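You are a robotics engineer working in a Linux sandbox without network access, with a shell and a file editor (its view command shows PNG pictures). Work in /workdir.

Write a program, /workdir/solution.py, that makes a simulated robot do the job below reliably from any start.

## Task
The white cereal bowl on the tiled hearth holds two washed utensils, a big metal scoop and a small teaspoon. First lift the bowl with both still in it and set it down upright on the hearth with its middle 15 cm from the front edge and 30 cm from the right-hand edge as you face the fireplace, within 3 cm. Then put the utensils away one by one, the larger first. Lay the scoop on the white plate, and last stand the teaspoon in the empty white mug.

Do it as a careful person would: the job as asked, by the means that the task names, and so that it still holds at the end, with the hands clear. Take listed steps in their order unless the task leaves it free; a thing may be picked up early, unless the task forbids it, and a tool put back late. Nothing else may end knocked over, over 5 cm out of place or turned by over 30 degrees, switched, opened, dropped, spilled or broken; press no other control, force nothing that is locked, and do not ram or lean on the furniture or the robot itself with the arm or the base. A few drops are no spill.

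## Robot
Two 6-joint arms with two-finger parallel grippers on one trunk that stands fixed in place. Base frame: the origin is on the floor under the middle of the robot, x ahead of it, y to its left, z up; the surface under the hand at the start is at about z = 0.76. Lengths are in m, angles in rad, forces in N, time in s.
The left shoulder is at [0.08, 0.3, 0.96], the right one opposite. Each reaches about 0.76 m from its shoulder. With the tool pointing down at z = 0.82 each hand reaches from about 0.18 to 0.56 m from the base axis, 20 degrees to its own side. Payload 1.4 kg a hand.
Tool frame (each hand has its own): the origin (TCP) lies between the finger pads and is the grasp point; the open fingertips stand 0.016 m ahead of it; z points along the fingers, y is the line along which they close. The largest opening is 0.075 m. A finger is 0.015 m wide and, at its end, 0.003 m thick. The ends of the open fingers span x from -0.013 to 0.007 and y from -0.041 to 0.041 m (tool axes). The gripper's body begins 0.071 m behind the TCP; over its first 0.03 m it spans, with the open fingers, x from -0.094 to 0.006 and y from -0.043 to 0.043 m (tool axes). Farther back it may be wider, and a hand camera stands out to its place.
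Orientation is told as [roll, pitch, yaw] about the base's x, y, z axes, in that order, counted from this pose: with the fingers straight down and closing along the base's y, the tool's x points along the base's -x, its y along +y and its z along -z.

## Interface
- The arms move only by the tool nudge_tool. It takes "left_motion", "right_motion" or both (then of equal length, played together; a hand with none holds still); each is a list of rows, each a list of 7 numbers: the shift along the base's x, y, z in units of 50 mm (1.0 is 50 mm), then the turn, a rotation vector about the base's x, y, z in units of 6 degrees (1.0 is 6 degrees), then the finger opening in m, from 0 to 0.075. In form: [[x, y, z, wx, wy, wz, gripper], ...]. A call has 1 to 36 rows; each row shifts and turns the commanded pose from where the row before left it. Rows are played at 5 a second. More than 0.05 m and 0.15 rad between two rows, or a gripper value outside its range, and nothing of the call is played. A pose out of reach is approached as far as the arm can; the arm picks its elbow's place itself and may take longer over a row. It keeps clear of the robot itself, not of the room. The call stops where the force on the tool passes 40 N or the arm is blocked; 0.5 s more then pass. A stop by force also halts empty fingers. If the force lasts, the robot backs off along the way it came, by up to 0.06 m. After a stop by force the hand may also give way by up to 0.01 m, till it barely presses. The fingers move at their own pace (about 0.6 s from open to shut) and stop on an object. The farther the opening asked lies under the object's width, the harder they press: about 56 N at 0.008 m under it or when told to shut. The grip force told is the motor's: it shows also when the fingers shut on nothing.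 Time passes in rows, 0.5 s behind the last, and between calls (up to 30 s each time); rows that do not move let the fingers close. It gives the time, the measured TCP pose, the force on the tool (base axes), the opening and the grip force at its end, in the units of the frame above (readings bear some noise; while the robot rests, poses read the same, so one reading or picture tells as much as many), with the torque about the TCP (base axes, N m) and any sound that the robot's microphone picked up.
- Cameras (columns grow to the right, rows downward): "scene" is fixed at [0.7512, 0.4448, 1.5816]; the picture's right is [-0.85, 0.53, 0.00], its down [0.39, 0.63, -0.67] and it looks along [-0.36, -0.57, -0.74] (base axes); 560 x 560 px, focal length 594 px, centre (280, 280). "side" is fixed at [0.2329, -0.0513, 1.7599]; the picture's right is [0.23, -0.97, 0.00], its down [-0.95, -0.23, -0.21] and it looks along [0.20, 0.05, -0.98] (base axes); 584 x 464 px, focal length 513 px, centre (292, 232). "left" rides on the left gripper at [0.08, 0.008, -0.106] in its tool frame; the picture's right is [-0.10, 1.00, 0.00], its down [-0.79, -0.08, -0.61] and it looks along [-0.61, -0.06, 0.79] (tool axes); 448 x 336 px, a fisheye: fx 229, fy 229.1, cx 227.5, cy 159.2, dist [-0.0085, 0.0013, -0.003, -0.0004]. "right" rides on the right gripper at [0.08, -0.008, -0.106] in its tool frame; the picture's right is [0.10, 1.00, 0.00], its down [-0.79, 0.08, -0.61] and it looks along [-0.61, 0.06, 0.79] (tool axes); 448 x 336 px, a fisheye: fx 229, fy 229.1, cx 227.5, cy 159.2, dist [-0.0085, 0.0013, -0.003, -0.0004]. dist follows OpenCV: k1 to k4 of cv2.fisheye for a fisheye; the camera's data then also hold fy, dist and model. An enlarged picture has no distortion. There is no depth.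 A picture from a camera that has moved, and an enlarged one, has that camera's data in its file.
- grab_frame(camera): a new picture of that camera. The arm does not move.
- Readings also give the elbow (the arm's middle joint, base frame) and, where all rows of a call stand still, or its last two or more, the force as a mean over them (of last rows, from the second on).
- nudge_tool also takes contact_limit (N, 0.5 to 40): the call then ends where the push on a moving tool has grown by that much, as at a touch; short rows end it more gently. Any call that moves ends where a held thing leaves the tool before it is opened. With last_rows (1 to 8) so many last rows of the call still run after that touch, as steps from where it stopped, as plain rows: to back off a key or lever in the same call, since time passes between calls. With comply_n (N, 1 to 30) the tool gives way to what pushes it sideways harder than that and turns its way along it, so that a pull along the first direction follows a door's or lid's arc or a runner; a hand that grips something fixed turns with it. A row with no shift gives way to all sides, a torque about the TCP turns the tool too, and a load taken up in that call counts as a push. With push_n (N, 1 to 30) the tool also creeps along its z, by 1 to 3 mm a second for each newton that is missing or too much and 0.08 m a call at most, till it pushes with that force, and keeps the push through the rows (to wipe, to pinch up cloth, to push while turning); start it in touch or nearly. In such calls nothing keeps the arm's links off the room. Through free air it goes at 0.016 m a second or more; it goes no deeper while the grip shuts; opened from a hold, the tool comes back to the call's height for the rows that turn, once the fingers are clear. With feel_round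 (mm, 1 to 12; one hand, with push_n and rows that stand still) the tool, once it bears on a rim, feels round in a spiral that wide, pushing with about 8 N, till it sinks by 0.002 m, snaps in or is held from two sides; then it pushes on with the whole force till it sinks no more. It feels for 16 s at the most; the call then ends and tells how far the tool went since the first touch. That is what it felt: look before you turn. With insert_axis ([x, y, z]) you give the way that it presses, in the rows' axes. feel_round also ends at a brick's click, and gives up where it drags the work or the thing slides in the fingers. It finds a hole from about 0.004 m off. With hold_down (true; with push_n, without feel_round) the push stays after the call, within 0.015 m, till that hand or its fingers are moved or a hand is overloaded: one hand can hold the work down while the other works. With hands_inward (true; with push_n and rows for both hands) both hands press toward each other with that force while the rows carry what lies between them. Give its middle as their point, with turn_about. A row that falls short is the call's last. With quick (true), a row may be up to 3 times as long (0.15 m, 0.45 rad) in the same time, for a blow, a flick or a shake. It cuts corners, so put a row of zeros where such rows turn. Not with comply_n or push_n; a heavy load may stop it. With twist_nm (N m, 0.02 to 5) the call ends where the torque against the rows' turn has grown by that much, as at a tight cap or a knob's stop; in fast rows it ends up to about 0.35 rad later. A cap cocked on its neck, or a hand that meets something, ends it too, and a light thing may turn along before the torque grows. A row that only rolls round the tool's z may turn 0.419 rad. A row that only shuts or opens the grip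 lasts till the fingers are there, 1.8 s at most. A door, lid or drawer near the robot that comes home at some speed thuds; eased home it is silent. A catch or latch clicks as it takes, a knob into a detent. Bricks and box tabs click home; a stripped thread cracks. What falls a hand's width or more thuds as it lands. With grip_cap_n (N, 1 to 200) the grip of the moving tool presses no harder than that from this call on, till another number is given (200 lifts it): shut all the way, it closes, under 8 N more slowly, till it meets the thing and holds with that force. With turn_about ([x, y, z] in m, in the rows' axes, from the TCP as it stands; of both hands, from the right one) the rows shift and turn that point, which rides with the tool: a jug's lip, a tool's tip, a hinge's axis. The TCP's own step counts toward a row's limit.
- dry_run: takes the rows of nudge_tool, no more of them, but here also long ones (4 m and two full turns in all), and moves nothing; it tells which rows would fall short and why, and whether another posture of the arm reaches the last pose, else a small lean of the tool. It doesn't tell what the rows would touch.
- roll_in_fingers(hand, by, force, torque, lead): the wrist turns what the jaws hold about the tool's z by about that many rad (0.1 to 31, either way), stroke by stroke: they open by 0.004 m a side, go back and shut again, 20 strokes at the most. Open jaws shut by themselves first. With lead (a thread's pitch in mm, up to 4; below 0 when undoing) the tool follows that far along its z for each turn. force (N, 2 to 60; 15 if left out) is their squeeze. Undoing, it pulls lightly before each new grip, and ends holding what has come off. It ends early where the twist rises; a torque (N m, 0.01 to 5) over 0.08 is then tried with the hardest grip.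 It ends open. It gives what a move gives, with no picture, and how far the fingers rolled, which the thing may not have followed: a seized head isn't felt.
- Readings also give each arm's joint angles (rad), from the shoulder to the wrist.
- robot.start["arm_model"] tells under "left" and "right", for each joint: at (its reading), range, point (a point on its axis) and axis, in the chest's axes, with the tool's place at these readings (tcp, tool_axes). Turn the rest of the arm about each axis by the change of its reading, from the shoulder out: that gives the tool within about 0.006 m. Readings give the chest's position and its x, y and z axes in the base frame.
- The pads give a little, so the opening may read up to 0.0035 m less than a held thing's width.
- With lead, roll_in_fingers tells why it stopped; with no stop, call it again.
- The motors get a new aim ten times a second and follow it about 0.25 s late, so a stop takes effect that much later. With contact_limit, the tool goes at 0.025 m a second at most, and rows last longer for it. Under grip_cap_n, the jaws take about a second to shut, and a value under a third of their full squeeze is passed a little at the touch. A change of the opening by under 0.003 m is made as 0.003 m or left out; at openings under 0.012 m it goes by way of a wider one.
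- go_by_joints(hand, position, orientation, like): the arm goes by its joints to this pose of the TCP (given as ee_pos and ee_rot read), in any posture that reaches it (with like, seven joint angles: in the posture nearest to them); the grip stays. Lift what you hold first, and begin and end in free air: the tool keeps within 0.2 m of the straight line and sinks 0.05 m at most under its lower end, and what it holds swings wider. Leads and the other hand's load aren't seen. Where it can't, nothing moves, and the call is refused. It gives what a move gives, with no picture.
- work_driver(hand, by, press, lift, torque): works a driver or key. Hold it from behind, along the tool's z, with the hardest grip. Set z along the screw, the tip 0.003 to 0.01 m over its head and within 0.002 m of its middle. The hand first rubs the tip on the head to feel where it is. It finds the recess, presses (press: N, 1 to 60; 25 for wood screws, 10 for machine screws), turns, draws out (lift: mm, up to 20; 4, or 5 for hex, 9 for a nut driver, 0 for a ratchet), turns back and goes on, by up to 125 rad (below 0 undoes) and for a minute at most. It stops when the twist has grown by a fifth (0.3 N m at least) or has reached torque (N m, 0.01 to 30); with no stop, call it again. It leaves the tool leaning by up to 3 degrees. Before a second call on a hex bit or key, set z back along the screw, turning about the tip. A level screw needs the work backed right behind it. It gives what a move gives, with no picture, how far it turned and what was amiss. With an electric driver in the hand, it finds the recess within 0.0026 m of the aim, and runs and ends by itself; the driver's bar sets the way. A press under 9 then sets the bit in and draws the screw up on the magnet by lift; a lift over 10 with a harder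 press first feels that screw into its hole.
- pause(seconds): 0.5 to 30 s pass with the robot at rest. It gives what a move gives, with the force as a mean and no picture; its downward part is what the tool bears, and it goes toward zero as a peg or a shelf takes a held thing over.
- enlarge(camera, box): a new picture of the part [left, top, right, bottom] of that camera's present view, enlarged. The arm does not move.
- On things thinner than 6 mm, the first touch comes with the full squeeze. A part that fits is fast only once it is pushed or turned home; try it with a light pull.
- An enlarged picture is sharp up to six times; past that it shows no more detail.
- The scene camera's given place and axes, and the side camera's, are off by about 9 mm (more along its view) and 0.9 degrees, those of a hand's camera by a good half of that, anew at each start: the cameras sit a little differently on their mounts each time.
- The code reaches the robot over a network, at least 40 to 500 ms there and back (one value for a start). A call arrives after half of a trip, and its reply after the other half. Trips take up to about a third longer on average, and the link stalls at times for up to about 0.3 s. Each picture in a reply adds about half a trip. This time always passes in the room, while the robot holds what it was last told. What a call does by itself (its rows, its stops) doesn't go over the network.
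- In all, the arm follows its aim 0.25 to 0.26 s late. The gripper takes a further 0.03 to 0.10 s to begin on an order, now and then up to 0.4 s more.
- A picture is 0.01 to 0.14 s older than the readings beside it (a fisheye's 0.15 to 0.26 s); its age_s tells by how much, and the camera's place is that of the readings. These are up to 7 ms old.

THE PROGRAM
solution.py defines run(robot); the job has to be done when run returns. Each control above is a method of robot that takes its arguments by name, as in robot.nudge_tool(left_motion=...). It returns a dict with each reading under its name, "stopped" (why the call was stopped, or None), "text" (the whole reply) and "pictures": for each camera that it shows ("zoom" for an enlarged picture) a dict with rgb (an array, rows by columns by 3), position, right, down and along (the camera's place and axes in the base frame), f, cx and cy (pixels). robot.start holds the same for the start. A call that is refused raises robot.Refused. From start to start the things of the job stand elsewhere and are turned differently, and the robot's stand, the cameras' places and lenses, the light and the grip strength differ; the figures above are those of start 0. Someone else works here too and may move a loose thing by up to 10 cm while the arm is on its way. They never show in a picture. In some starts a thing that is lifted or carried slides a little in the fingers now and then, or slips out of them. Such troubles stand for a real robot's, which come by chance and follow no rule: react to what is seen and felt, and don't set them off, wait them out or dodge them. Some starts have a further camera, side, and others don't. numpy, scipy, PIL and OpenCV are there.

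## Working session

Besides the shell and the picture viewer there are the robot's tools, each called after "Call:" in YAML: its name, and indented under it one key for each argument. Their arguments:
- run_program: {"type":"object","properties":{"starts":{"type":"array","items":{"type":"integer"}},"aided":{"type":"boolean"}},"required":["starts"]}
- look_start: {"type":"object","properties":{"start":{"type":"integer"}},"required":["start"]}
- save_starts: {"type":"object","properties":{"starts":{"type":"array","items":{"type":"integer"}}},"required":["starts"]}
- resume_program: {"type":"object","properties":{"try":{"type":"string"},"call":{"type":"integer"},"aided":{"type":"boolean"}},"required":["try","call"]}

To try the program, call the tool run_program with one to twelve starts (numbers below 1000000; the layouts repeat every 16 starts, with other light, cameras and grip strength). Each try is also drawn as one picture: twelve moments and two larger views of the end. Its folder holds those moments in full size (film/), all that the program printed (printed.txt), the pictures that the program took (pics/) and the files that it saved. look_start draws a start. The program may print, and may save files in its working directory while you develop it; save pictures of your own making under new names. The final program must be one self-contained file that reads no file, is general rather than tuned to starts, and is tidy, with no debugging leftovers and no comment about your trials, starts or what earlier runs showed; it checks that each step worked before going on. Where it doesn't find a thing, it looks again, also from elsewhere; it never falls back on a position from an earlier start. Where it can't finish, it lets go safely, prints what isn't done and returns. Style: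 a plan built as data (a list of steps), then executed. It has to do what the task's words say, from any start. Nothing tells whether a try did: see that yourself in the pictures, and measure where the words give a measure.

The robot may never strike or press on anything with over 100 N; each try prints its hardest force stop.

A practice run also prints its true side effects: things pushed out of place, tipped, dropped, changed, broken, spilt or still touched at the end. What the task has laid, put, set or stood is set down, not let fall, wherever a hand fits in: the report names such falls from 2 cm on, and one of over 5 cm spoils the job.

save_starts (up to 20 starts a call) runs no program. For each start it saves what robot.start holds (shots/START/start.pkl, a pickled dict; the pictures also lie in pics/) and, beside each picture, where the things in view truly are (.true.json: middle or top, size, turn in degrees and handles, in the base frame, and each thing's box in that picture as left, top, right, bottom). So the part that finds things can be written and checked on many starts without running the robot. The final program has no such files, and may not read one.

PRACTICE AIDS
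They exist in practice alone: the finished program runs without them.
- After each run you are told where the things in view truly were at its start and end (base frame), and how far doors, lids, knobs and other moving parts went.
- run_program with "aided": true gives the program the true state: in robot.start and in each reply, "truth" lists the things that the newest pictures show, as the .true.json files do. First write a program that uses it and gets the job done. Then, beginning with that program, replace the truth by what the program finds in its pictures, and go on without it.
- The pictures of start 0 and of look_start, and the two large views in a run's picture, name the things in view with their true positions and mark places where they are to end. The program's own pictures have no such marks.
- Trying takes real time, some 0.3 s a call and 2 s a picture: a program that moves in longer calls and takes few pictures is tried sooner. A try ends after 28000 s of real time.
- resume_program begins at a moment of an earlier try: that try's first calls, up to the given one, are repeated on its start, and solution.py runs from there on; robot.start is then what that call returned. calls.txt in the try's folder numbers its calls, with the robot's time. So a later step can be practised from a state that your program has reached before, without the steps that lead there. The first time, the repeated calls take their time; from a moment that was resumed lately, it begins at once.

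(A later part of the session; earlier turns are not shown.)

```bash
cd /workdir && cat src/h_grasps.py; cat dbg.py; cat build.py
```

```text
# ----------------------------------------------------------------------------- ways to hold things and put them down

BOWL_RADIUS, BOWL_HEIGHT, WALL_SLOPE = 0.0735, 0.068, 21 * DEG
GOAL = np.array([0.15, 0.30, 0])  # from the front edge, from the right-hand edge
STANDOFF = 0.06


def frames(y, z, place):
    return pose(np.stack([np.cross(y, z), y, z], -1), place)


def rim_grasps():
    """Pinches on the bowl's wall, all round the rim, more or less slanted along it; and their costs."""
    around, slant, flip = combinations(np.arange(0, 360, 10) * DEG, np.arange(-80, 81, 10) * DEG, [1, -1]).T
    normal = heading(around) * np.cos(WALL_SLOPE) - UP * np.sin(WALL_SLOPE)
    down = -heading(around) * np.sin(WALL_SLOPE) - UP * np.cos(WALL_SLOPE)
    along = np.einsum("nij,nj->ni", turn(normal * slant[:, None]), down)
    place = heading(around) * BOWL_RADIUS + UP * BOWL_HEIGHT + 0.011 * down
    return frames(normal * flip[:, None], along, place) @ pose(np.eye(3), (0.005, 0, 0)), slant ** 2


def handle_grasps(stations, leans, rolls, shallow):
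    """Pinches across a handle that runs along x, leaning along it and rolled round it; their costs and rolls.

    The shallow ones, with the very fingertips, are for a handle that lies close over something.
    """
    choices = combinations(stations, np.array(leans) * DEG, np.array(rolls) * DEG, [1, -1], [0, shallow])
    x, lean, roll, flip, back = choices[(choices[:, 4] == 0) | (np.abs(choices[:, 1]) < 45 * DEG)].T
    axes = turn(roll[:, None] * [1, 0, 0]) @ turn(lean[:, None] * [0, 1, 0])
    place = x[:, None] * [1, 0, 0] + back[:, None] * axes[:, :, 2]
    costs = 0.3 * lean ** 2 + 20 * np.abs(x - stations[0]) + 120 * back
    return frames(axes[:, :, 1] * flip[:, None], -axes[:, :, 2], place), costs, roll


def scoop_grasps():
    grasps, costs, roll = handle_grasps([0.045, 0.055, 0.065], range(-60, 71, 10), range(-180, 180, 15), 0.008)
    return grasps, costs + 0.2 * np.minimum(np.abs(roll), 1.5)


def spoon_grasps():
    rolls = [r + side for side in (0, 180) for r in range(-45, 46, 15)]
    grasps, costs, roll = handle_grasps([-0.045, -0.035, -0.053], range(-70, 71, 10), rolls, 0.0125)
    return shifted(grasps, 0.003 * UP), costs + 2 * np.sin(roll) ** 2


SPINS = np.arange(-180, 180, 15) * DEG


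def rested(poses, name, things):
    """The poses moved up or down till the thing just touches what is under it."""
    points = carry(poses, SHAPES[name].surface[::7])
    others = {other: at for other, at in things.items() if other != name}
    return shifted(poses, (ground(points, others, 0.003) - points[..., 2]).max(-1)[..., None] * UP)


def laid(name, room, support, dips, offsets):
    """A utensil, hollow up, on a piece of crockery: with any heading, dipping and set off along its x."""
    spin, dip, offset = combinations(SPINS, np.array(dips) * DEG, offsets).T
    poses = pose(turn(spin[:, None] * UP) @ turn(dip[:, None] * [0, 1, 0]),
                 room.things[support][:3, 3] + heading(spin) * offset[:, None])
    return rested(poses, name, room.things), 8 * (dip - dip[0]) ** 2 + 10 * np.abs(offset - offset[0])


def bowl_at_goal(room):
    return room.hearth @ pose(turn(SPINS[:, None] * UP), GOAL), np.zeros(len(SPINS))


def scoop_on_plate(room):
    return laid("scoop", room, "plate", [0, -6, -14], [0.045, 0.03])


def scoop_in_bowl(room):
    return laid("scoop", room, "bowl", [0, -6], [0.045])


def spoon_in_bowl(room):
    return laid("spoon", room, "bowl", [27], [-0.022])


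def spoon_in_mug(room):
    """The teaspoon standing on its tip, upright or leaning toward the rim."""
    spin, lean, toward = combinations(SPINS, [0, 14 * DEG], np.arange(0, 360, 60) * DEG).T
    keep = (lean > 0) | (toward == 0)
    spin, lean, toward = spin[keep], lean[keep], toward[keep]
    axes = turn(heading(toward) * lean[:, None]) @ turn(spin[:, None] * UP) @ turn(np.array([0, np.pi / 2, 0]))
    return pose(axes, room.things["mug"][:3, 3] + 0.046 * UP - axes[:, :, 0] * 0.033), 2 * lean


def free_places(room, name):
    """Clear places on the hearth, the best of them where both arms get at them."""
    x, y, spin = combinations(np.arange(0.35, 0.8, 0.05), np.arange(-0.4, 0.41, 0.05), SPINS[::2]).T
    poses = rested(pose(turn(spin[:, None] * UP), np.c_[x, y, 0 * x]), name, {})
    inside = carry(inverse(room.hearth) @ poses, SHAPES[name].balls[:, :3])[..., :2].min((1, 2)) > 0.02
    gaps = room.having(**{name: None}).load_gaps(poses, {name: np.eye(4)}, floor=False)
    costs = 3 * np.hypot(x - 0.5, y) + 30 * np.maximum(0.05 - gaps, 0) + BARRED * (~inside | (gaps < 0.012))
    best = np.argsort(costs)[:min(200, np.sum(costs < BARRED))]
    return poses[best], costs[best]


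@dataclass
class Errand:
    """How one thing is taken and where it goes."""
    thing: str
    grasps: tuple  # poses of the tool in the thing's frame, and their costs
    places: Callable  # gives poses for the thing in a room, and their costs
    opening: float  # of the fingers, coming and going
    thinnest: float  # fingers that shut farther than this are empty
    rise: float  # straight up after the grasp
    descent: float  # straight down at the place
    onto: str = None  # the crockery that takes it
    riders: tuple = ()
    roomy: float = 0.08  # least distance of a joint from its limit

    def aside(self):
        """The same thing, put down wherever there is room."""
        return replace(self, places=lambda room: free_places(room, self.thing), descent=0.03, onto=None)


BOWL = Errand("bowl", rim_grasps(), bowl_at_goal, 0.04, 0.002, 0.03, 0.03, riders=("scoop", "spoon"))
SCOOP = Errand("scoop", scoop_grasps(), scoop_on_plate, 0.045, 0.008, 0.045, 0.04, onto="plate")
SPOON = Errand("spoon", spoon_grasps(), spoon_in_mug, 0.03, -1, 0.045, 0.105, onto="mug")
SCOOP_TO_BOWL = replace(SCOOP, places=scoop_in_bowl, onto="bowl")
SPOON_TO_BOWL = replace(SPOON, places=spoon_in_bowl, descent=0.05, onto="bowl")


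def backed_off(tools, distance):
    """The poses drawn back, half way between straight up and along the fingers."""
    return shifted(tools, unit(UP - tools[..., :3, 2]) * distance)


def handling_costs(arm, room, errand, tools, lift):
    """How awkward it is to have the hand at these poses, to draw it back and to lift it; inf where it can't be."""
    flat = tools.reshape(-1, 4, 4)
    costs = np.full(len(flat), np.inf)
    margins = arm.link.joints(flat)[1]
    left = np.flatnonzero((margins > -0.8) & (flat[:, 2, 2] < 0.35))
    margins, gaps = np.ones(len(flat)), np.ones(len(flat))
    checks = [(0, 0), (0, lift), (STANDOFF, 0), (0.015, 0), (0.035, 0), (0, lift / 2)]
    for back, up in checks[:3]:
        margins[left] = np.minimum(margins[left], arm.margin(shifted(backed_off(flat[left], back), up * UP)))
        left = left[margins[left] > errand.roomy]
    for back, up in checks:
        if len(left):
            way = shifted(backed_off(flat[left], back), up * UP)
            around = room.having(**dict.fromkeys((errand.thing,) + errand.riders)) if up else room
            gaps[left] = np.minimum(gaps[left], around.arm_gaps(arm, way, errand.opening))
            left = left[gaps[left] > 0.004]
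    costs[left] = 3 * np.maximum(0.35 - margins[left], 0) + 80 * np.maximum(0.014 - gaps[left], 0)
    return costs.reshape(tools.shape[:-2])


@dataclass
class Way:
    """One way to run an errand."""
    cost: float
    arm: Arm
    grasp: np.ndarray
    place: np.ndarray


def best_ways(arm, room, errand, grasps, grasp_costs, places, place_costs, each=False):
    """The cheapest pairs of a grasp and a place, cheapest first; with each, the cheapest pair for each place."""
    without = room.having(**dict.fromkeys((errand.thing,) + errand.riders))
    before, _ = arm.link.joints(room.things[errand.thing] @ grasps)
    tools = places[:, None] @ grasps
    after, margins = arm.link.joints(tools)
    bounds = grasp_costs + place_costs[:, None] + 0.06 * np.abs(after - before).sum(-1)
    bounds[margins < -0.8] = np.inf
    costs = np.full(bounds.shape, np.inf)
    while True:
        bounds[bounds >= (costs.min(1, keepdims=True) if each else costs.min() + 0.15)] = np.inf
        batch = np.argsort(bounds, axis=None)[:min(600, np.isfinite(bounds).sum())]
        if not len(batch):
            break
        batch = np.unravel_index(batch, bounds.shape)
        costs[batch] = bounds[batch] + handling_costs(arm, without, errand, tools[batch], errand.descent)
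        bounds[batch] = np.inf
    pairs = zip(range(len(costs)), costs.argmin(1)) if each else \
        zip(*np.unravel_index(np.argsort(costs, axis=None)[:12], costs.shape))
    return [Way(costs[p, g], arm, grasps[g], places[p]) for p, g in pairs if np.isfinite(costs[p, g])]


def apart(a, b):
    """How far poses lie apart; a turn counts by what it moves 0.1 m away."""
    return sizes(step_between(a, b)) @ [1, 0.1]


def all_ways(arms, room, errand, places=None, each=False, near=None):
    """Ways to take a thing from where it is to one of the places, cheapest first; near is a wished-for grasp."""
    grasps, grasp_costs = errand.grasps
    tools, ways = room.things[errand.thing] @ grasps, []
    places = places or errand.places(room)
    grasp_costs = grasp_costs + 1.5 * (1 + tools[:, 2, 2]) ** 2 + (0 if near is None else 25 * apart(near, tools))
    grasp_costs += sum(0.7 * (apart(failed, tools) < 0.035) for failed in room.failed_grasps)
    for arm in arms:
        costs = grasp_costs + handling_costs(arm, room, errand, tools, errand.rise)
        if errand.thing == "bowl":
            costs += 40 * np.maximum(sizes(arm.sag(tools, {"bowl": inverse(grasps)}))[:, 1] - 0.11, 0)
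        ok = np.flatnonzero(np.isfinite(costs))
        if len(ok) and len(places[0]):
            ways += best_ways(arm, room, errand, grasps[ok], costs[ok], *places, each=each)
    return sorted(ways, key=lambda way: way.cost)


def after_errand(room, errand, place):
    """The room once the thing is at place, and what rides in it too."""
    move = place @ inverse(room.things[errand.thing])
    return room.having(**{name: move @ room.things[name] for name in (errand.thing,) + errand.riders
                          if name in room.things})


def halfway(arms, first, errand):
    """The errand first, with its places rated by how well errand can be run from them."""
    def places(room):
        poses, costs = (part[:36] for part in first.places(room))
        later = [all_ways(arms, room.having(**{errand.thing: at}), errand) for at in poses]
        good = np.array([bool(ways) for ways in later], bool)
        return poses[good], costs[good] + [ways[0].cost for ways in later if ways]
    return replace(first, places=places)


def outlook(arms, room):
    """For each heading of the bowl at its goal, how awkward it is then to get at the utensils in it."""
    costs = []
    for place in bowl_at_goal(room)[0]:
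        later, cost = after_errand(room, BOWL, place), 0
        for errand in (SCOOP, SPOON):
            if later.within(errand.thing, "bowl"):
                ways = all_ways(arms, later, errand)
                cost += min(ways[0].cost, 6) if ways else 8
                later = later.having(**{errand.thing: None})
        costs.append(cost)
    costs = (costs + np.maximum(np.roll(costs, 1), np.roll(costs, -1))) / 2  # the utensils may shift on the way
    return np.min(costs + 3 * (SPINS != SPINS[:, None]) + np.abs(wrapped(SPINS - SPINS[:, None])), 1)
# ---- development logging only
import pickle, time as _time, traceback as _tb, functools as _ft
_NAMES=dict(bowl='cereal bowl',scoop='popcorn scoop',spoon='teaspoon',mug='mug',plate='side plate',glass='tumbler',shaker='salt shaker')
_MOST_PICS=170
class _Cap(Exception): pass
class Tap:
    def __init__(s,robot):
        s.r=robot; s.start=robot.start; s.truth={}; s.log=[]; s.views={}; s.alive=[]; s.n=0; s.pics=0; s.f=open('log.txt','w'); s.last=robot.start; s._t(robot.start); s.Refused=robot.Refused; s.depth=0
    def _t(s,r):
        for t in r.get('truth') or []: s.truth[t['name']]=t
    def __getattr__(s,name):
        def call(**k):
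            if s.pics>_MOST_PICS: raise _Cap('picture cap')
            r=getattr(s.r,name)(**k); s.n+=1; s._t(r); s.pics+=len(r.get('pictures') or {})
            if 'left_ee_pos' in r: s.last=r
            if r.get('stopped'): s.say('STOP',r['stopped'])
            snd=[l for l in r.get('text','').split('\n') if 'sound' in l.lower() or 'heard' in l.lower()]
            if snd: s.say('SOUND',snd)
            return r
        return call
    def say(s,*a):
        with np.printoptions(precision=3,suppress=True,linewidth=200): print(f"[{s.n} t={s.last.get('time',0):.0f}]"+' '*s.depth,*a,file=s.f,flush=True)
    def ids(s,views):
        out=[]
        for v in views:
            if not hasattr(v,'_id'):
                v._id=len(s.views); s.views[v._id]=dict(rgb=cv2.imencode('.png',v.rgb.astype(np.uint8))[1],focal=v.focal,centre=v.centre,fisheye=v.fisheye,camera=v.camera,n=s.n,truth=dict(s.truth))
            s.views[v._id].update(pose=v.pose,hidden=np.packbits(v.hidden>0.5),placed=v.placed); out.append(v._id)
        return out
    def keep(s,tag,views,**k):
        s.log.append(dict(tag=tag,n=s.n,truth=dict(s.truth),views=s.ids(views),**k)); return len(s.log)-1
    def close(s): pickle.dump(dict(log=s.log,views=s.views),open('log.pkl','wb'))
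    def world(s):
        t=s.truth.get('hearth front strip'); w=getattr(s,'worker',None)
        if t is None or w is None or w.sight.tiles is None: return None
        a=np.radians(t['yaw']+90); u=np.array([np.cos(a),np.sin(a)]); v=np.array([-u[1],u[0]]); o=np.array(t['top'][:2])-0.145*u-0.95*v
        G=pose(turn(a*UP),[o[0],o[1],0.76])@pose(np.eye(3),[0.1125,0.1055,0])
        return same_tiles(w.sight.tiles,G)@inverse(G)
    def err(s,name,at):
        W=s.world(); t=s.truth.get(_NAMES[name])
        if W is None or t is None or 'centre' not in t: return ''
        c=carry(W,np.array([t['centre']]))[0]; m=carry(at,SHAPES[name].middle[None])[0]
        yaw=wrapped(np.arctan2(at[1,0],at[0,0])-np.arctan2(W[1,0],W[0,0])-t['yaw']*DEG)/DEG
        return 'ERR(%.0f %.0f %.0f)'%tuple((m-c)*1000)+(f' yaw{yaw:.0f}' if name in ('scoop','spoon','mug') else '')
_T=None; _NO_SIDE=False
def _brief(at):
    return '(%.3f %.3f %.3f'%tuple(at[:3,3])+' hd%.0f dip%.0f up%.2f)'%(np.arctan2(at[1,0],at[0,0])/DEG,-np.arcsin(at[2,0])/DEG,at[2,2])
def _finder(fn):
    @_ft.wraps(fn)
    def f(*a):
        t=_time.process_time(); r=fn(*a); t=_time.process_time()-t
        name,rest=(a[0],a[1:]) if isinstance(a[0],str) else ('spoon',a)
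        k=_T.keep(fn.__name__,rest[0],name=name,things=dict(rest[1]),args=rest[2:],at=r.at,W=_T.world(),result=(r.score,r.seen,r.agrees),second=r.second)
        _T.say(f'#{k} {fn.__name__} {name} v{_T.ids(rest[0])} sc{r.score:.2f} seen{r.seen:.2f} ag{r.agrees:.2f} 2nd{r.second:.2f}',_brief(r.at),_T.err(name,r.at),f'{t:.0f}s'*(t>3))
        return r
    return f
find_standing,find_lying,find_held,find_in_mug=map(_finder,(find_standing,find_lying,find_held,find_in_mug))
_fh=find_hearth
def find_hearth(views,tiles):
    h,p=_fh(views,tiles); W=_T.world(); e=''
    if W is not None:
        t=_T.truth['hearth front strip']; a=np.radians(t['yaw']+90); u=np.array([np.cos(a),np.sin(a)]); v=np.array([-u[1],u[0]]); o=np.array(t['top'][:2])-0.145*u-0.95*v
        e=step_between(np.eye(4),inverse(W@pose(turn(a*UP),[o[0],o[1],0.76]))@h)
    k=_T.keep('hearth',views,hearth=h,tiles=tiles,things=dict(_T.worker.room.things),W=W); _T.say(f'#{k} hearth',_brief(h),p,e); return h,p
_pt=place_on_things
def place_on_things(view,things):
    r=_pt(view,things); _T.say('place_on_things',None if r is None else step_between(view.pose,r)); return r
_ph=Sight._place_hand
def _place_hand(self,view,arm):
    e=arm.camera; d=arm.doubt(); _ph(self,view,arm); _T.say('hand view',_T.ids([view]),arm.side,'placed' if view.placed else 'NOT PLACED',f'doubt{d/DEG:.1f}',step_between(e,view.pose)*np.repeat([1000,1/DEG],3))
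Sight._place_hand=_place_hand
_play=Arm.play
def _logged_play(self,aims):
    before=self.read; stop=_play(self,aims); r=self.robot.last
    _T.log.append(dict(tag='play',n=_T.n,side=self.side,aims=aims,before=before,read=self.read,tool=self.tool,q=r[self.side+'_joint angles'],force=r[self.side+'_contact_force'],load=dict(self.load),bearing=self.bearing,width=self.width,stop=stop,views=[]))
    if self.load or stop: _T.say('play',len(aims),'tool',self.tool[:3,3],'F',np.round(r[self.side+'_contact_force'],1),'w%.4f'%self.width,*(('lag',sizes(step_between(self.read,self.aim)),'slack',sizes(self.slack)) if 'bowl' in self.load else ()))
    return stop
Arm.play=_logged_play
_reach=Arm.reach
def _lreach(self,tool,*a,**k):
    s=_reach(self,tool,*a,**k); _T.say('reach miss',step_between(tool,self.tool)*np.repeat([1000,1/DEG],3),'F',np.round(_T.last[self.side+'_contact_force'],1)); return s
Arm.reach=_lreach
_sf=Arm.set_fingers
def _lsf(self,*o):
    _sf(self,*o); _T.say('fingers',o[-1],'w%.4f'%self.width)
Arm.set_fingers=_lsf
def _show(x):
    if isinstance(x,Errand): return x.thing
    if isinstance(x,Arm): return x.side
    if isinstance(x,Way):
        return f'Way({x.arm.side} cost{x.cost:.2f} grasp{x.grasp[:3,3].round(3)} place{_brief(x.place)})'
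    if isinstance(x,(str,bool,int,float)) or x is None: return str(x)
    if isinstance(x,np.ndarray) and x.shape==(4,4): return str(x[:3,3].round(3))
    if isinstance(x,np.ndarray) and x.ndim==1: return str(x.round(3))
    if isinstance(x,list): return str(x)
    if isinstance(x,tuple): return ' '.join(_show(y) for y in x if isinstance(y,float))
    return '.'
def _trace(cls,name):
    fn=getattr(cls,name)
    def f(self,*a):
        t=_time.process_time(); _T.say('>',name,*map(_show,a)); _T.depth+=1
        if name in ('choose','take','bring','set_down'): _T.keep(name,[],things=dict(self.room.things),hearth=self.room.hearth,clutter=np.float16(self.room.clutter) if name=='choose' else None,arms={s:{k:v for k,v in vars(x).items() if k not in('robot','link')} for s,x in self.arms.items()})
        try: r=fn(self,*a)
        except Trouble as e:
            _T.depth-=1; _T.say('! TROUBLE in',name,e); raise
        _T.depth-=1; t=_time.process_time()-t
        if name in ('choose','take','look_round'): _T.say('<',name,_show(r),f'{t:.0f}s')
        return r
    setattr(cls,name,f)
for _n in ('survey','take_stock','search','peer','choose','take','look_round','bring','set_down','let_go','unburden','run_errand','park'):
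    if hasattr(Worker,_n): _trace(Worker,_n)
_route=Watcher.route
def _lroute(self,arm,start,end,load):
    t=_time.process_time(); p,c=_route(self,arm,start,end,load); t=_time.process_time()-t
    _T.say('route',arm.side,end[:3,3],f'cost{c:.2f} top{p[:,2,3].max():.3f}',f'{t:.0f}s'*(t>2)); return p,c
Watcher.route=_lroute
_wi=Worker.__init__
def _lwi(self,robot): _wi(self,robot); _T.worker=self
Worker.__init__=_lwi
_run=run
def run(robot):
    global _T
    _T=Tap(robot)
    if _NO_SIDE: _T.start=dict(_T.start,pictures={k:v for k,v in _T.start['pictures'].items() if k!='side'})
    try: _run(_T)
    except Exception:
        _T.say(_tb.format_exc()); print(_tb.format_exc()[-700:])
    finally:
        _T.say('END pics',_T.pics,'cpu',_time.process_time(),'MB',__import__('resource').getrusage(0).ru_maxrss//1024); _T.close()
import glob,sys
def source(extra=None):
    s=''.join(open(f).read() for f in sorted(glob.glob('/workdir/src/*.py')))
    if extra: s+='\n'+open(extra).read()
    return s
if __name__=='__main__':
    open('/workdir/core.py','w').write(source())
    open('/workdir/solution.py','w').write(source(sys.argv[1] if len(sys.argv)>1 else None))
```

```bash
cd /workdir && grep -v "find_standing\|hand view" runs/017_start6/log.txt | cut -c1-200
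```

```text
[0 t=0] > survey
[1 t=2]  route left [0.42 0.3  0.98] cost0.00 top0.980 
[3 t=4]  route left [0.58 0.28 1.05] cost0.00 top1.050 
[5 t=8]  route left [0.56 0.1  1.05] cost0.00 top1.051 
[7 t=16]  > park left
[7 t=16]   route left [0.28 0.55 0.98] cost0.00 top1.037 
[9 t=22]  route right [ 0.42 -0.3   0.98] cost0.00 top0.980 
[11 t=24]  route right [ 0.58 -0.28  1.05] cost0.00 top1.050 
[13 t=29]  route right [ 0.56 -0.1   1.05] cost0.00 top1.050 
[15 t=36]  > park right
[15 t=36]   route right [ 0.28 -0.55  0.98] cost0.00 top1.041 
[20 t=42]  #15 find_lying scoop v[8, 9] sc0.63 seen1.30 ag0.78 2nd0.35 (0.735 -0.050 0.841 hd-77 dip0 up0.99) ERR(-1 1 -1) yaw0 6s
[20 t=42]  #16 hearth (0.351 -0.600 0.760 hd0 dip-0 up1.00) [4.187 2.2  ] [-0.002 -0.001  0.     0.     0.     0.   ]
[20 t=42] > take_stock
[24 t=42]  #24 find_lying scoop v[12, 13] sc0.59 seen1.30 ag0.75 2nd0.32 (0.735 -0.049 0.841 hd-77 dip0 up0.99) ERR(-2 1 -1) yaw0 
[24 t=42]  #25 find_lying spoon v[12, 13] sc0.15 seen0.30 ag0.71 2nd0.06 (0.699 -0.030 0.815 hd-82 dip-13 up0.94) ERR(-9 -3 -9) yaw7 4s
[24 t=42] > run_errand bowl
[24 t=42]  > choose bowl
[24 t=42]   route right [ 0.435 -0.273  0.844] cost1.03 top0.910 
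[24 t=42]   route right [ 0.513 -0.365  0.845] cost0.83 top0.892 
[24 t=42]   route right [ 0.431 -0.29   0.844] cost1.04 top0.911 
[24 t=42]   route right [ 0.444 -0.258  0.844] cost1.03 top0.910 
[24 t=42]   route right [ 0.53  -0.359  0.845] cost0.86 top0.892 
[24 t=42]   route right [ 0.456 -0.245  0.844] cost1.03 top0.903 
[24 t=42]  < choose Way(right cost8.08 grasp[-0.038 -0.057  0.055] place(0.498 -0.298 0.760 hd46 dip-0 up1.00)) 9s
[24 t=42]  > take bowl Way(right cost8.08 grasp[-0.038 -0.057  0.055] place(0.498 -0.298 0.760 hd46 dip-0 up1.00))
[24 t=42]   route right [ 0.647 -0.078  0.87 ] cost0.00 top0.977 
[30 t=91]   reach miss [ 0.815  0.887  1.398  0.18  -0.423  0.028] F [0.6 1.5 1.2]
[32 t=96]   reach miss [-0.515  0.416 -1.297  0.07  -0.188  0.051] F [-7.5 -4.   2.2]
[33 t=99]   fingers 0.0 w0.0104
[34 t=103]   play 18 tool [ 0.673 -0.084  0.814] F [ 8.2  3.9 -4. ] w0.0104 lag [0.048 0.139] slack [0.007 0.023]
[35 t=106]   STOP stopped in row 11 (right hand): the arm was blocked; the commanded pose is now the measured one
[36 t=107]   play 11 tool [ 0.673 -0.086  0.813] F [-4.4 -2.  -4. ] w0.0104 lag [0.051 0.153] slack [0. 0.]
[36 t=107]   reach miss [  7.505   1.065 -27.615   0.114  -0.592  -0.258] F [-4.4 -2.  -4. ]
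[37 t=110]  ! TROUBLE in take stopped in row 11 (right hand): the arm was blocked; the commanded pose is now the measured one
[37 t=110]  > unburden bowl right
[37 t=110]   > let_go bowl right
[38 t=112]    fingers 0.04 w0.0406
[39 t=114]  > park right
[39 t=114]   route right [ 0.28 -0.55  0.98] cost0.02 top0.980 
[40 t=119] ! TROUBLE in run_errand stopped in row 11 (right hand): the arm was blocked; the commanded pose is now the measured one
[40 t=119] > take_stock
[44 t=119]  #46 find_lying scoop v[19, 20] sc0.58 seen1.32 ag0.72 2nd0.36 (0.742 -0.043 0.840 hd-70 dip0 up0.98) ERR(-2 2 -1) yaw0 
[44 t=119]  #47 find_lying spoon v[19, 20] sc0.13 seen0.20 ag0.86 2nd0.00 (0.710 -0.021 0.813 hd-88 dip3 up1.00) ERR(0 -4 -11) yaw-3 5s
[44 t=119] > run_errand bowl
[44 t=119]  > choose bowl
[44 t=119]   route right [ 0.435 -0.273  0.844] cost1.04 top0.911 
[44 t=119]   route right [ 0.444 -0.258  0.844] cost1.04 top0.911 
[44 t=119]   route right [ 0.502 -0.367  0.844] cost0.99 top0.905 
[44 t=119]   route right [ 0.431 -0.29   0.844] cost1.03 top0.910 
[44 t=119]   route right [ 0.456 -0.245  0.844] cost0.99 top0.908 
[44 t=119]   route right [ 0.452 -0.249  0.844] cost0.96 top0.902 
[44 t=119]  < choose Way(right cost8.08 grasp[-0.054  0.041  0.054] place(0.498 -0.298 0.760 hd16 dip-0 up1.00)) 10s
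[44 t=119]  > take bowl Way(right cost8.08 grasp[-0.054  0.041  0.054] place(0.498 -0.298 0.760 hd16 dip-0 up1.00))
[44 t=119]   route right [0.631 0.006 0.868] cost0.10 top0.987 
[50 t=147]   reach miss [-0.553 -0.171  0.142 -0.123  0.25  -0.203] F [-6.9 -4.   1.3]
[54 t=154]   reach miss [-0.88  -0.47  -4.999 -0.246  0.254 -0.065] F [0.5 0.4 0. ]
[55 t=157]   fingers 0.0 w0.0125
[56 t=162]   play 18 tool [0.658 0.023 0.81 ] F [ 1.7  0.  -3.3] w0.0125 lag [0.052 0.144] slack [0.006 0.017]
[57 t=164]   play 11 tool [0.66  0.024 0.82 ] F [-3.2 -1.3 -4.7] w0.0125 lag [0.058 0.156] slack [0.007 0.018]
[58 t=167]   play 11 tool [0.652 0.02  0.826] F [ 8.8  5.1 -6.3] w0.0125 lag [0.069 0.168] slack [0.005 0.014]
[59 t=170]   STOP stopped in row 10 (right hand): the arm was blocked; the commanded pose is now the measured one
[60 t=171]   play 10 tool [0.64  0.018 0.819] F [-9.7 -5.3 -2.2] w0.0125 lag [0.047 0.133] slack [0. 0.]
[60 t=171]   reach miss [-11.581  -3.386 -17.67   -0.476   3.915   0.028] F [-9.7 -5.3 -2.2]
[61 t=174]  ! TROUBLE in take stopped in row 10 (right hand): the arm was blocked; the commanded pose is now the measured one
[61 t=174]  > unburden bowl right
[61 t=174]   > let_go bowl right
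[62 t=176]    fingers 0.04 w0.0394
[63 t=178]  > park right
[63 t=178]   route right [ 0.28 -0.55  0.98] cost0.17 top1.011 
[64 t=184] ! TROUBLE in run_errand stopped in row 10 (right hand): the arm was blocked; the commanded pose is now the measured one
[64 t=184] > take_stock
[68 t=184]  #72 find_lying scoop v[26, 27] sc0.59 seen1.27 ag0.76 2nd0.34 (0.726 -0.059 0.840 hd-80 dip-0 up0.99) ERR(-1 2 -1) yaw1 
[68 t=184]  #73 find_lying spoon v[26, 27] sc0.13 seen0.87 ag0.32 2nd0.07 (0.688 -0.065 0.810 hd108 dip24 up0.79) ERR(-8 -53 -2) yaw-162 5s
[68 t=184] > run_errand bowl
[68 t=184]  > choose bowl
[68 t=184]   route right [ 0.446 -0.345  0.849] cost0.92 top0.907 
[68 t=184]   route right [ 0.436 -0.33   0.849] cost0.94 top0.910 
[68 t=184]   route right [ 0.43  -0.313  0.849] cost0.92 top0.909 
[68 t=184]   route right [ 0.432 -0.276  0.849] cost0.94 top0.905 
[68 t=184]   route right [ 0.428 -0.294  0.849] cost0.92 top0.909 
[68 t=184]   route right [ 0.434 -0.327  0.849] cost0.95 top0.901 
[68 t=184]  < choose Way(right cost6.23 grasp[-0.07   0.005  0.059] place(0.498 -0.298 0.760 hd46 dip-0 up1.00)) 9s
[68 t=184]  > take bowl Way(right cost6.23 grasp[-0.07   0.005  0.059] place(0.498 -0.298 0.760 hd46 dip-0 up1.00))
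[68 t=184]   route right [ 0.617 -0.027  0.877] cost0.00 top0.977 
[74 t=210]   reach miss [ 0.025 -1.085 -0.297 -0.204 -0.128 -0.006] F [-5.6 -2.4  0.6]
[78 t=217]   reach miss [-1.34  -0.32  -4.171 -0.336  0.712 -0.221] F [-3.6 -1.  -0.9]
[79 t=220]   fingers 0.0 w0.0093
[80 t=223]   play 15 tool [ 0.634 -0.014  0.831] F [ 5.9  1.5 -1.3] w0.0058 lag [0.027 0.088] slack [0.001 0.004]
[81 t=226]   play 13 tool [ 0.637 -0.015  0.838] F [-5.8 -1.8 -3.3] w0.0058 lag [0.047 0.143] slack [0.004 0.011]
[82 t=229]   play 7 tool [ 0.621 -0.018  0.837] F [ 9.2  2.8 -6.2] w0.0058 lag [0.047 0.115] slack [0. 0.]
[83 t=230]   play 5 tool [ 0.615 -0.02   0.84 ] F [ 2.2  0.2 -6.5] w0.0058 lag [0.048 0.112] slack [0. 0.]
[83 t=230]   reach miss [-0.032 -0.062 -2.716  0.109  0.072  0.009] F [ 2.2  0.2 -6.5]
[83 t=230]  < take Way(right cost6.23 grasp[-0.07   0.005  0.059] place(0.498 -0.298 0.760 hd46 dip-0 up1.00)) 1s
[83 t=230]  > bring bowl right [ 0.446 -0.345  0.819]
[83 t=230]   > look_round bowl right .
[88 t=230]    #89 find_held bowl v[32, 33, 31] sc0.12 seen0.58 ag0.65 2nd0.08 (0.679 -0.025 0.765 hd-1 dip5 up1.00) ERR(-2 -2 0) 
[88 t=230]    > park right
[88 t=230]     route right [ 0.28 -0.55  0.98] cost0.76 top0.990 
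[89 t=241]     play 20 tool [ 0.506 -0.176  0.934] F [ 9.2  1.8 -3.5] w0.0058 lag [0.034 0.121] slack [0. 0.]
[90 t=246]     play 23 tool [ 0.381 -0.403  0.981] F [ 5.  -1.8 -2.1] w0.0058 lag [0.019 0.086] slack [0. 0.]
[91 t=250]     play 18 tool [ 0.284 -0.554  0.984] F [ 1.6 -0.8 -2.4] w0.0038 lag [0.015 0.065] slack [0. 0.]
[91 t=250]    Traceback (most recent call last):
  File "solution.py", line 2265, in run
    try: _run(_T)
         ~~~~^^^^
  File "solution.py", line 2132, in run
    worker.run_errand(left[0].errand)
    ~~~~~~~~~~~~~~~~~^^^^^^^^^^^^^^^^
  File "solution.py", line 2243, in f
    try: r=fn(self,*a)
           ~~^^^^^^^^^
  File "solution.py", line 2077, in run_errand
    self.bring(errand, way.arm, way.place @ way.grasp)
    ~~~~~~~~~~^^^^^^^^^^^^^^^^^^^^^^^^^^^^^^^^^^^^^^^^
  File "solution.py", line 2243, in f
    try: r=fn(self,*a)
           ~~^^^^^^^^^
  File "solution.py", line 2007, in bring
    missed = self.look_round(errand, arm, arrived)
  File "solution.py", line 2243, in f
    try: r=fn(self,*a)
           ~~^^^^^^^^^
  File "solution.py", line 1997, in look_round
    wanted = missed + vague * arrived
                      ~~~~~~^~~~~~~~~
TypeError: can't multiply sequence by non-int of type 'numpy.bool'

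[91 t=250]    END pics 36 cpu 83.081319454 MB 288
```

```bash
cd /workdir && ls runs/017_start6/ && cat t_lag.py && sed -n 30,40p runs/017_start6/calls.txt | cut -c1-300; for s in 1 3 17 9 11; do echo "== $s"; grep -v "find_standing\|hand view\|route" runs/017_start$s/log.txt | cut -c1-150 | grep -A14 "fingers 0.0" | head -24; done
```

```text
calls.txt
film
film.png
log.pkl
log.txt
pics
printed.txt
solution.py
from dev import *; from core import *; import sys
np.set_printoptions(precision=3,suppress=True,linewidth=200)
rows=[]
for run in sys.argv[1:]:
    L=Log(run); s=int(run.split('start')[1])%16
    sh=shot(s); links={k:Linkage(sh['arm_model'][k],np.array(sh['chest position'])) for k in ('left','right')}
    dirty=False
    for e in L.log:
        if e['tag']!='play': continue
        if 'bowl' in e['load'] and not dirty:
            a=Arm.__new__(Arm); a.link=links[e['side']]; a.load=e['load']; a.bearing=True
            rd=e['before'] if e['stop'] else e['read']
            lag=step_between(rd,e['aims'][-1]); sg=a.sag(rd)
            dq=a.link.joints(e['aims'][-1])[0]-a.link.joints(rd)[0]
            rows.append((np.linalg.norm(lag[3:]),np.linalg.norm(lag[:3]),np.linalg.norm(sg[3:]),np.linalg.norm(sg[:3]),dq,run,e['n'],bool(e['stop'])))
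        dirty|=bool(e['stop'])
rows.sort(key=lambda r:-r[0])
for r in rows[:26]: print('rot %.3f pos %.3f | sag rot %.3f pos %.3f'%r[:4],*r[4:])
30 91.4 s nudge_tool
31 93.2 s nudge_tool
32 95.5 s nudge_tool
33 98.7 s nudge_tool
34 102.9 s nudge_tool
35 106.3 s nudge_tool
36 107.1 s go_by_joints
37 110.3 s nudge_tool
38 112.2 s nudge_tool
39 114.4 s nudge_tool
40 119.3 s nudge_tool
== 1
[33 t=99]   fingers 0.0 w0.0097
[34 t=102]   play 11 tool [0.621 0.039 0.816] F [-4.1  3.6 -4.3] w0.0097 lag [0.045 0.128] slack [0. 0.]
[35 t=104]   play 6 tool [0.62  0.039 0.82 ] F [-2.6  1.8 -5.9] w0.0097 lag [0.056 0.146] slack [0. 0.]
[36 t=106]   play 8 tool [0.62  0.04  0.837] F [-0.9  1.1 -7.2] w0.0097 lag [0.062 0.153] slack [0. 0.]
[36 t=106]   reach miss [-0.029  0.105 -7.17   0.432  0.283 -0.118] F [-0.9  1.1 -7.2]
[36 t=106]  < take Way(left cost3.07 grasp[-0.047 -0.05   0.055] place(0.462 -0.244 0.760 hd-59 dip-0 up1.00)) 1s
[36 t=106]  > bring bowl left [ 0.395 -0.229  0.815]
[36 t=106]   > look_round bowl left .
[41 t=106]    #38 find_held bowl v[18, 19, 17] sc0.27 seen0.83 ag0.58 2nd0.12 (0.669 0.093 0.784 hd-1 dip-1 up1.00) ERR(-4 -2 -0) 
[41 t=106]    > park left
[42 t=116]     play 25 tool [0.461 0.268 0.912] F [ 5.  -0.8 -4.8] w0.0097 lag [0.024 0.075] slack [0. 0.]
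[43 t=122]     play 29 tool [0.278 0.548 0.979] F [-1.8 -2.3 -6.3] w0.0097 lag [0.015 0.045] slack [0. 0.]
[43 t=122]    Traceback (most recent call last):
  File "solution.py", line 2265, in run
    try: _run(_T)
== 3
[33 t=97]   fingers 0.0 w0.0119
[34 t=102]   play 18 tool [0.744 0.287 0.816] F [-6.4  0.3 -3.1] w0.0119 lag [0.05  0.139] slack [0.002 0.004]
[35 t=104]   play 10 tool [0.749 0.287 0.825] F [-2.9  0.3 -4. ] w0.0119 lag [0.053 0.14 ] slack [0.002 0.006]
[36 t=106]   play 6 tool [0.74  0.288 0.828] F [ 6.5 -0.6 -7.3] w0.0119 lag [0.064 0.145] slack [0. 0.]
[37 t=109]   play 9 tool [0.737 0.287 0.835] F [ 7.9 -1.  -7. ] w0.0119 lag [0.062 0.142] slack [0.006 0.013]
[37 t=109]   reach miss [-1.785 -1.128 -3.623 -0.029  0.52  -0.22 ] F [ 7.9 -1.  -7. ]
[37 t=109]  < take Way(left cost14.53 grasp[-0.003 -0.068  0.054] place(0.628 -0.072 0.760 hd-106 dip-0 up1.00)) 1s
[37 t=109]  > bring bowl left [ 0.563 -0.052  0.814]
[37 t=109]   > look_round bowl left .
[42 t=109]    #38 find_held bowl v[18, 19, 17] sc0.25 seen1.03 ag0.49 2nd0.09 (0.732 0.364 0.798 hd5 dip5 up0.97) ERR(-3 -4 9) 
[42 t=109]    > park left
[43 t=119]     play 21 tool [0.524 0.359 0.911] F [ 3.7 -0.8 -5.4] w0.0119 lag [0.031 0.088] slack [0. 0.]
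[44 t=125]     play 27 tool [0.281 0.55  0.98 ] F [-1.7 -3.4 -4.8] w0.0115 lag [0.013 0.049] slack [0. 0.]
[44 t=125]    Traceback (most recent call last):
  File "solution.py", line 2265, in run
== 17
[33 t=103]   fingers 0.0 w0.0104
[34 t=106]   play 12 tool [0.618 0.05  0.814] F [-5.1  3.5 -4.9] w0.0104 lag [0.046 0.13 ] slack [0. 0.]
[35 t=108]   play 6 tool [0.619 0.05  0.819] F [ 4.1 -2.4 -6.7] w0.0104 lag [0.053 0.143] slack [0. 0.]
[36 t=110]   play 7 tool [0.615 0.051 0.832] F [-3.7  3.3 -7.4] w0.0104 lag [0.061 0.145] slack [0. 0.]
[37 t=113]   play 9 tool [0.614 0.052 0.84 ] F [ 1.6 -0.9 -6.7] w0.0104 lag [0.06  0.151] slack [0.003 0.007]
[37 t=113]   reach miss [-1.904  0.869 -0.896  0.512  0.668 -0.041] F [ 1.6 -0.9 -6.7]
[37 t=113]  < take Way(left cost3.88 grasp[-0.047 -0.05   0.055] place(0.459 -0.236 0.760 hd-59 dip-0 up1.00)) 1s
[37 t=113]  > bring bowl left [ 0.392 -0.221  0.815]
[37 t=113]   > look_round bowl left .
[42 t=113]    #39 find_held bowl v[18, 19, 17] sc0.31 seen0.85 ag0.64 2nd0.13 (0.665 0.104 0.790 hd-0 dip-3 up0.99) ERR(-3 -3 -1) 
[42 t=113]    > park left
[43 t=127]     play 25 tool [0.457 0.275 0.915] F [ 5.8 -1.9 -4.2] w0.0104 lag [0.023 0.078] slack [0. 0.]
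[44 t=133]     play 28 tool [0.279 0.549 0.979] F [-3.3 -4.8 -7.5] w0.0104 lag [0.015 0.049] slack [0. 0.]
[44 t=133]    Traceback (most recent call last):
  File "solution.py", line 2265, in run
== 9
[33 t=106]   fingers 0.0 w0.0105
[34 t=110]   play 17 tool [ 0.656 -0.04   0.813] F [-2.5 -0.5 -3.5] w0.0105 lag [0.052 0.158] slack [0.004 0.011]
[35 t=114]   play 11 tool [ 0.654 -0.041  0.814] F [11.2  4.6 -5.8] w0.0105 lag [0.065 0.18 ] slack [0.004 0.012]
[36 t=117]   play 13 tool [ 0.65  -0.042  0.836] F [ 4.3  1.2 -4.7] w0.0105 lag [0.063 0.179] slack [0.011 0.03 ]
[36 t=117]   reach miss [-2.266 -0.006 -4.98  -0.022  0.891 -0.059] F [ 4.3  1.2 -4.7]
[36 t=117]  < take Way(right cost6.38 grasp[-0.061  0.031  0.054] place(0.399 -0.303 0.760 hd-60 dip-0 up1.00)) 1s
[36 t=117]  > bring bowl right [ 0.396 -0.235  0.814]
[36 t=117]   > look_round bowl right .
[41 t=117]    #38 find_held bowl v[18, 19, 17] sc0.29 seen0.77 ag0.68 2nd0.15 (0.713 -0.079 0.788 hd4 dip-5 up0.99) ERR(-2 -1 1) 
[41 t=117]    > park right
[42 t=129]     play 26 tool [ 0.47  -0.168  0.916] F [ 6.8  2.3 -3.9] w0.0105 lag [0.029 0.093] slack [0. 0.]
[43 t=134]     play 20 tool [ 0.36  -0.381  0.955] F [ 1.7  0.2 -6. ] w0.0105 lag [0.017 0.059] slack [0. 0.]
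[44 t=138]     play 16 tool [ 0.276 -0.545  0.978] F [-2.6  4.  -6.9] w0.0102 lag [0.013 0.043] slack [0. 0.]
[44 t=138]    Traceback (most recent call last):
  File "solution.py", line 2265, in run
== 11
[34 t=98]   fingers 0.0 w0.0122
[35 t=101]   play 12 tool [0.629 0.018 0.821] F [-0.1  0.1 -3. ] w0.0122 lag [0.044 0.145] slack [0. 0.]
[36 t=103]   play 10 tool [0.631 0.017 0.828] F [ 0.9 -0.1 -5.5] w0.0122 lag [0.053 0.15 ] slack [0.    0.001]
[37 t=105]   play 6 tool [0.622 0.02  0.832] F [-4.3  1.5 -6.7] w0.0122 lag [0.063 0.166] slack [0. 0.]
[38 t=108]   play 10 tool [0.62  0.021 0.844] F [-3.   1.2 -6.3] w0.0122 lag [0.06  0.166] slack [0.005 0.014]
[38 t=108]   reach miss [-2.557  0.694 -0.856  0.197  0.68   0.026] F [-3.   1.2 -6.3]
[38 t=108]  < take Way(left cost4.66 grasp[-0.07  -0.005  0.059] place(0.399 -0.206 0.760 hd-45 dip-0 up1.00)) 1s
[38 t=108]  > bring bowl left [ 0.346 -0.159  0.819]
[38 t=108]   > look_round bowl left .
[43 t=108]    #40 find_held bowl v[18, 19, 17] sc0.18 seen0.78 ag0.52 2nd0.13 (0.695 0.034 0.795 hd5 dip-9 up0.99) ERR(-4 2 5) 
[43 t=108]    > park left
[44 t=120]     play 27 tool [0.455 0.283 0.904] F [ 4.9  0.7 -5. ] w0.0122 lag [0.028 0.105] slack [0. 0.]
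[45 t=127]     play 28 tool [0.281 0.548 0.977] F [ 0.3 -0.7 -5.4] w0.0122 lag [0.022 0.079] slack [0. 0.]
[45 t=127]    Traceback (most recent call last):
  File "solution.py", line 2265, in run
```

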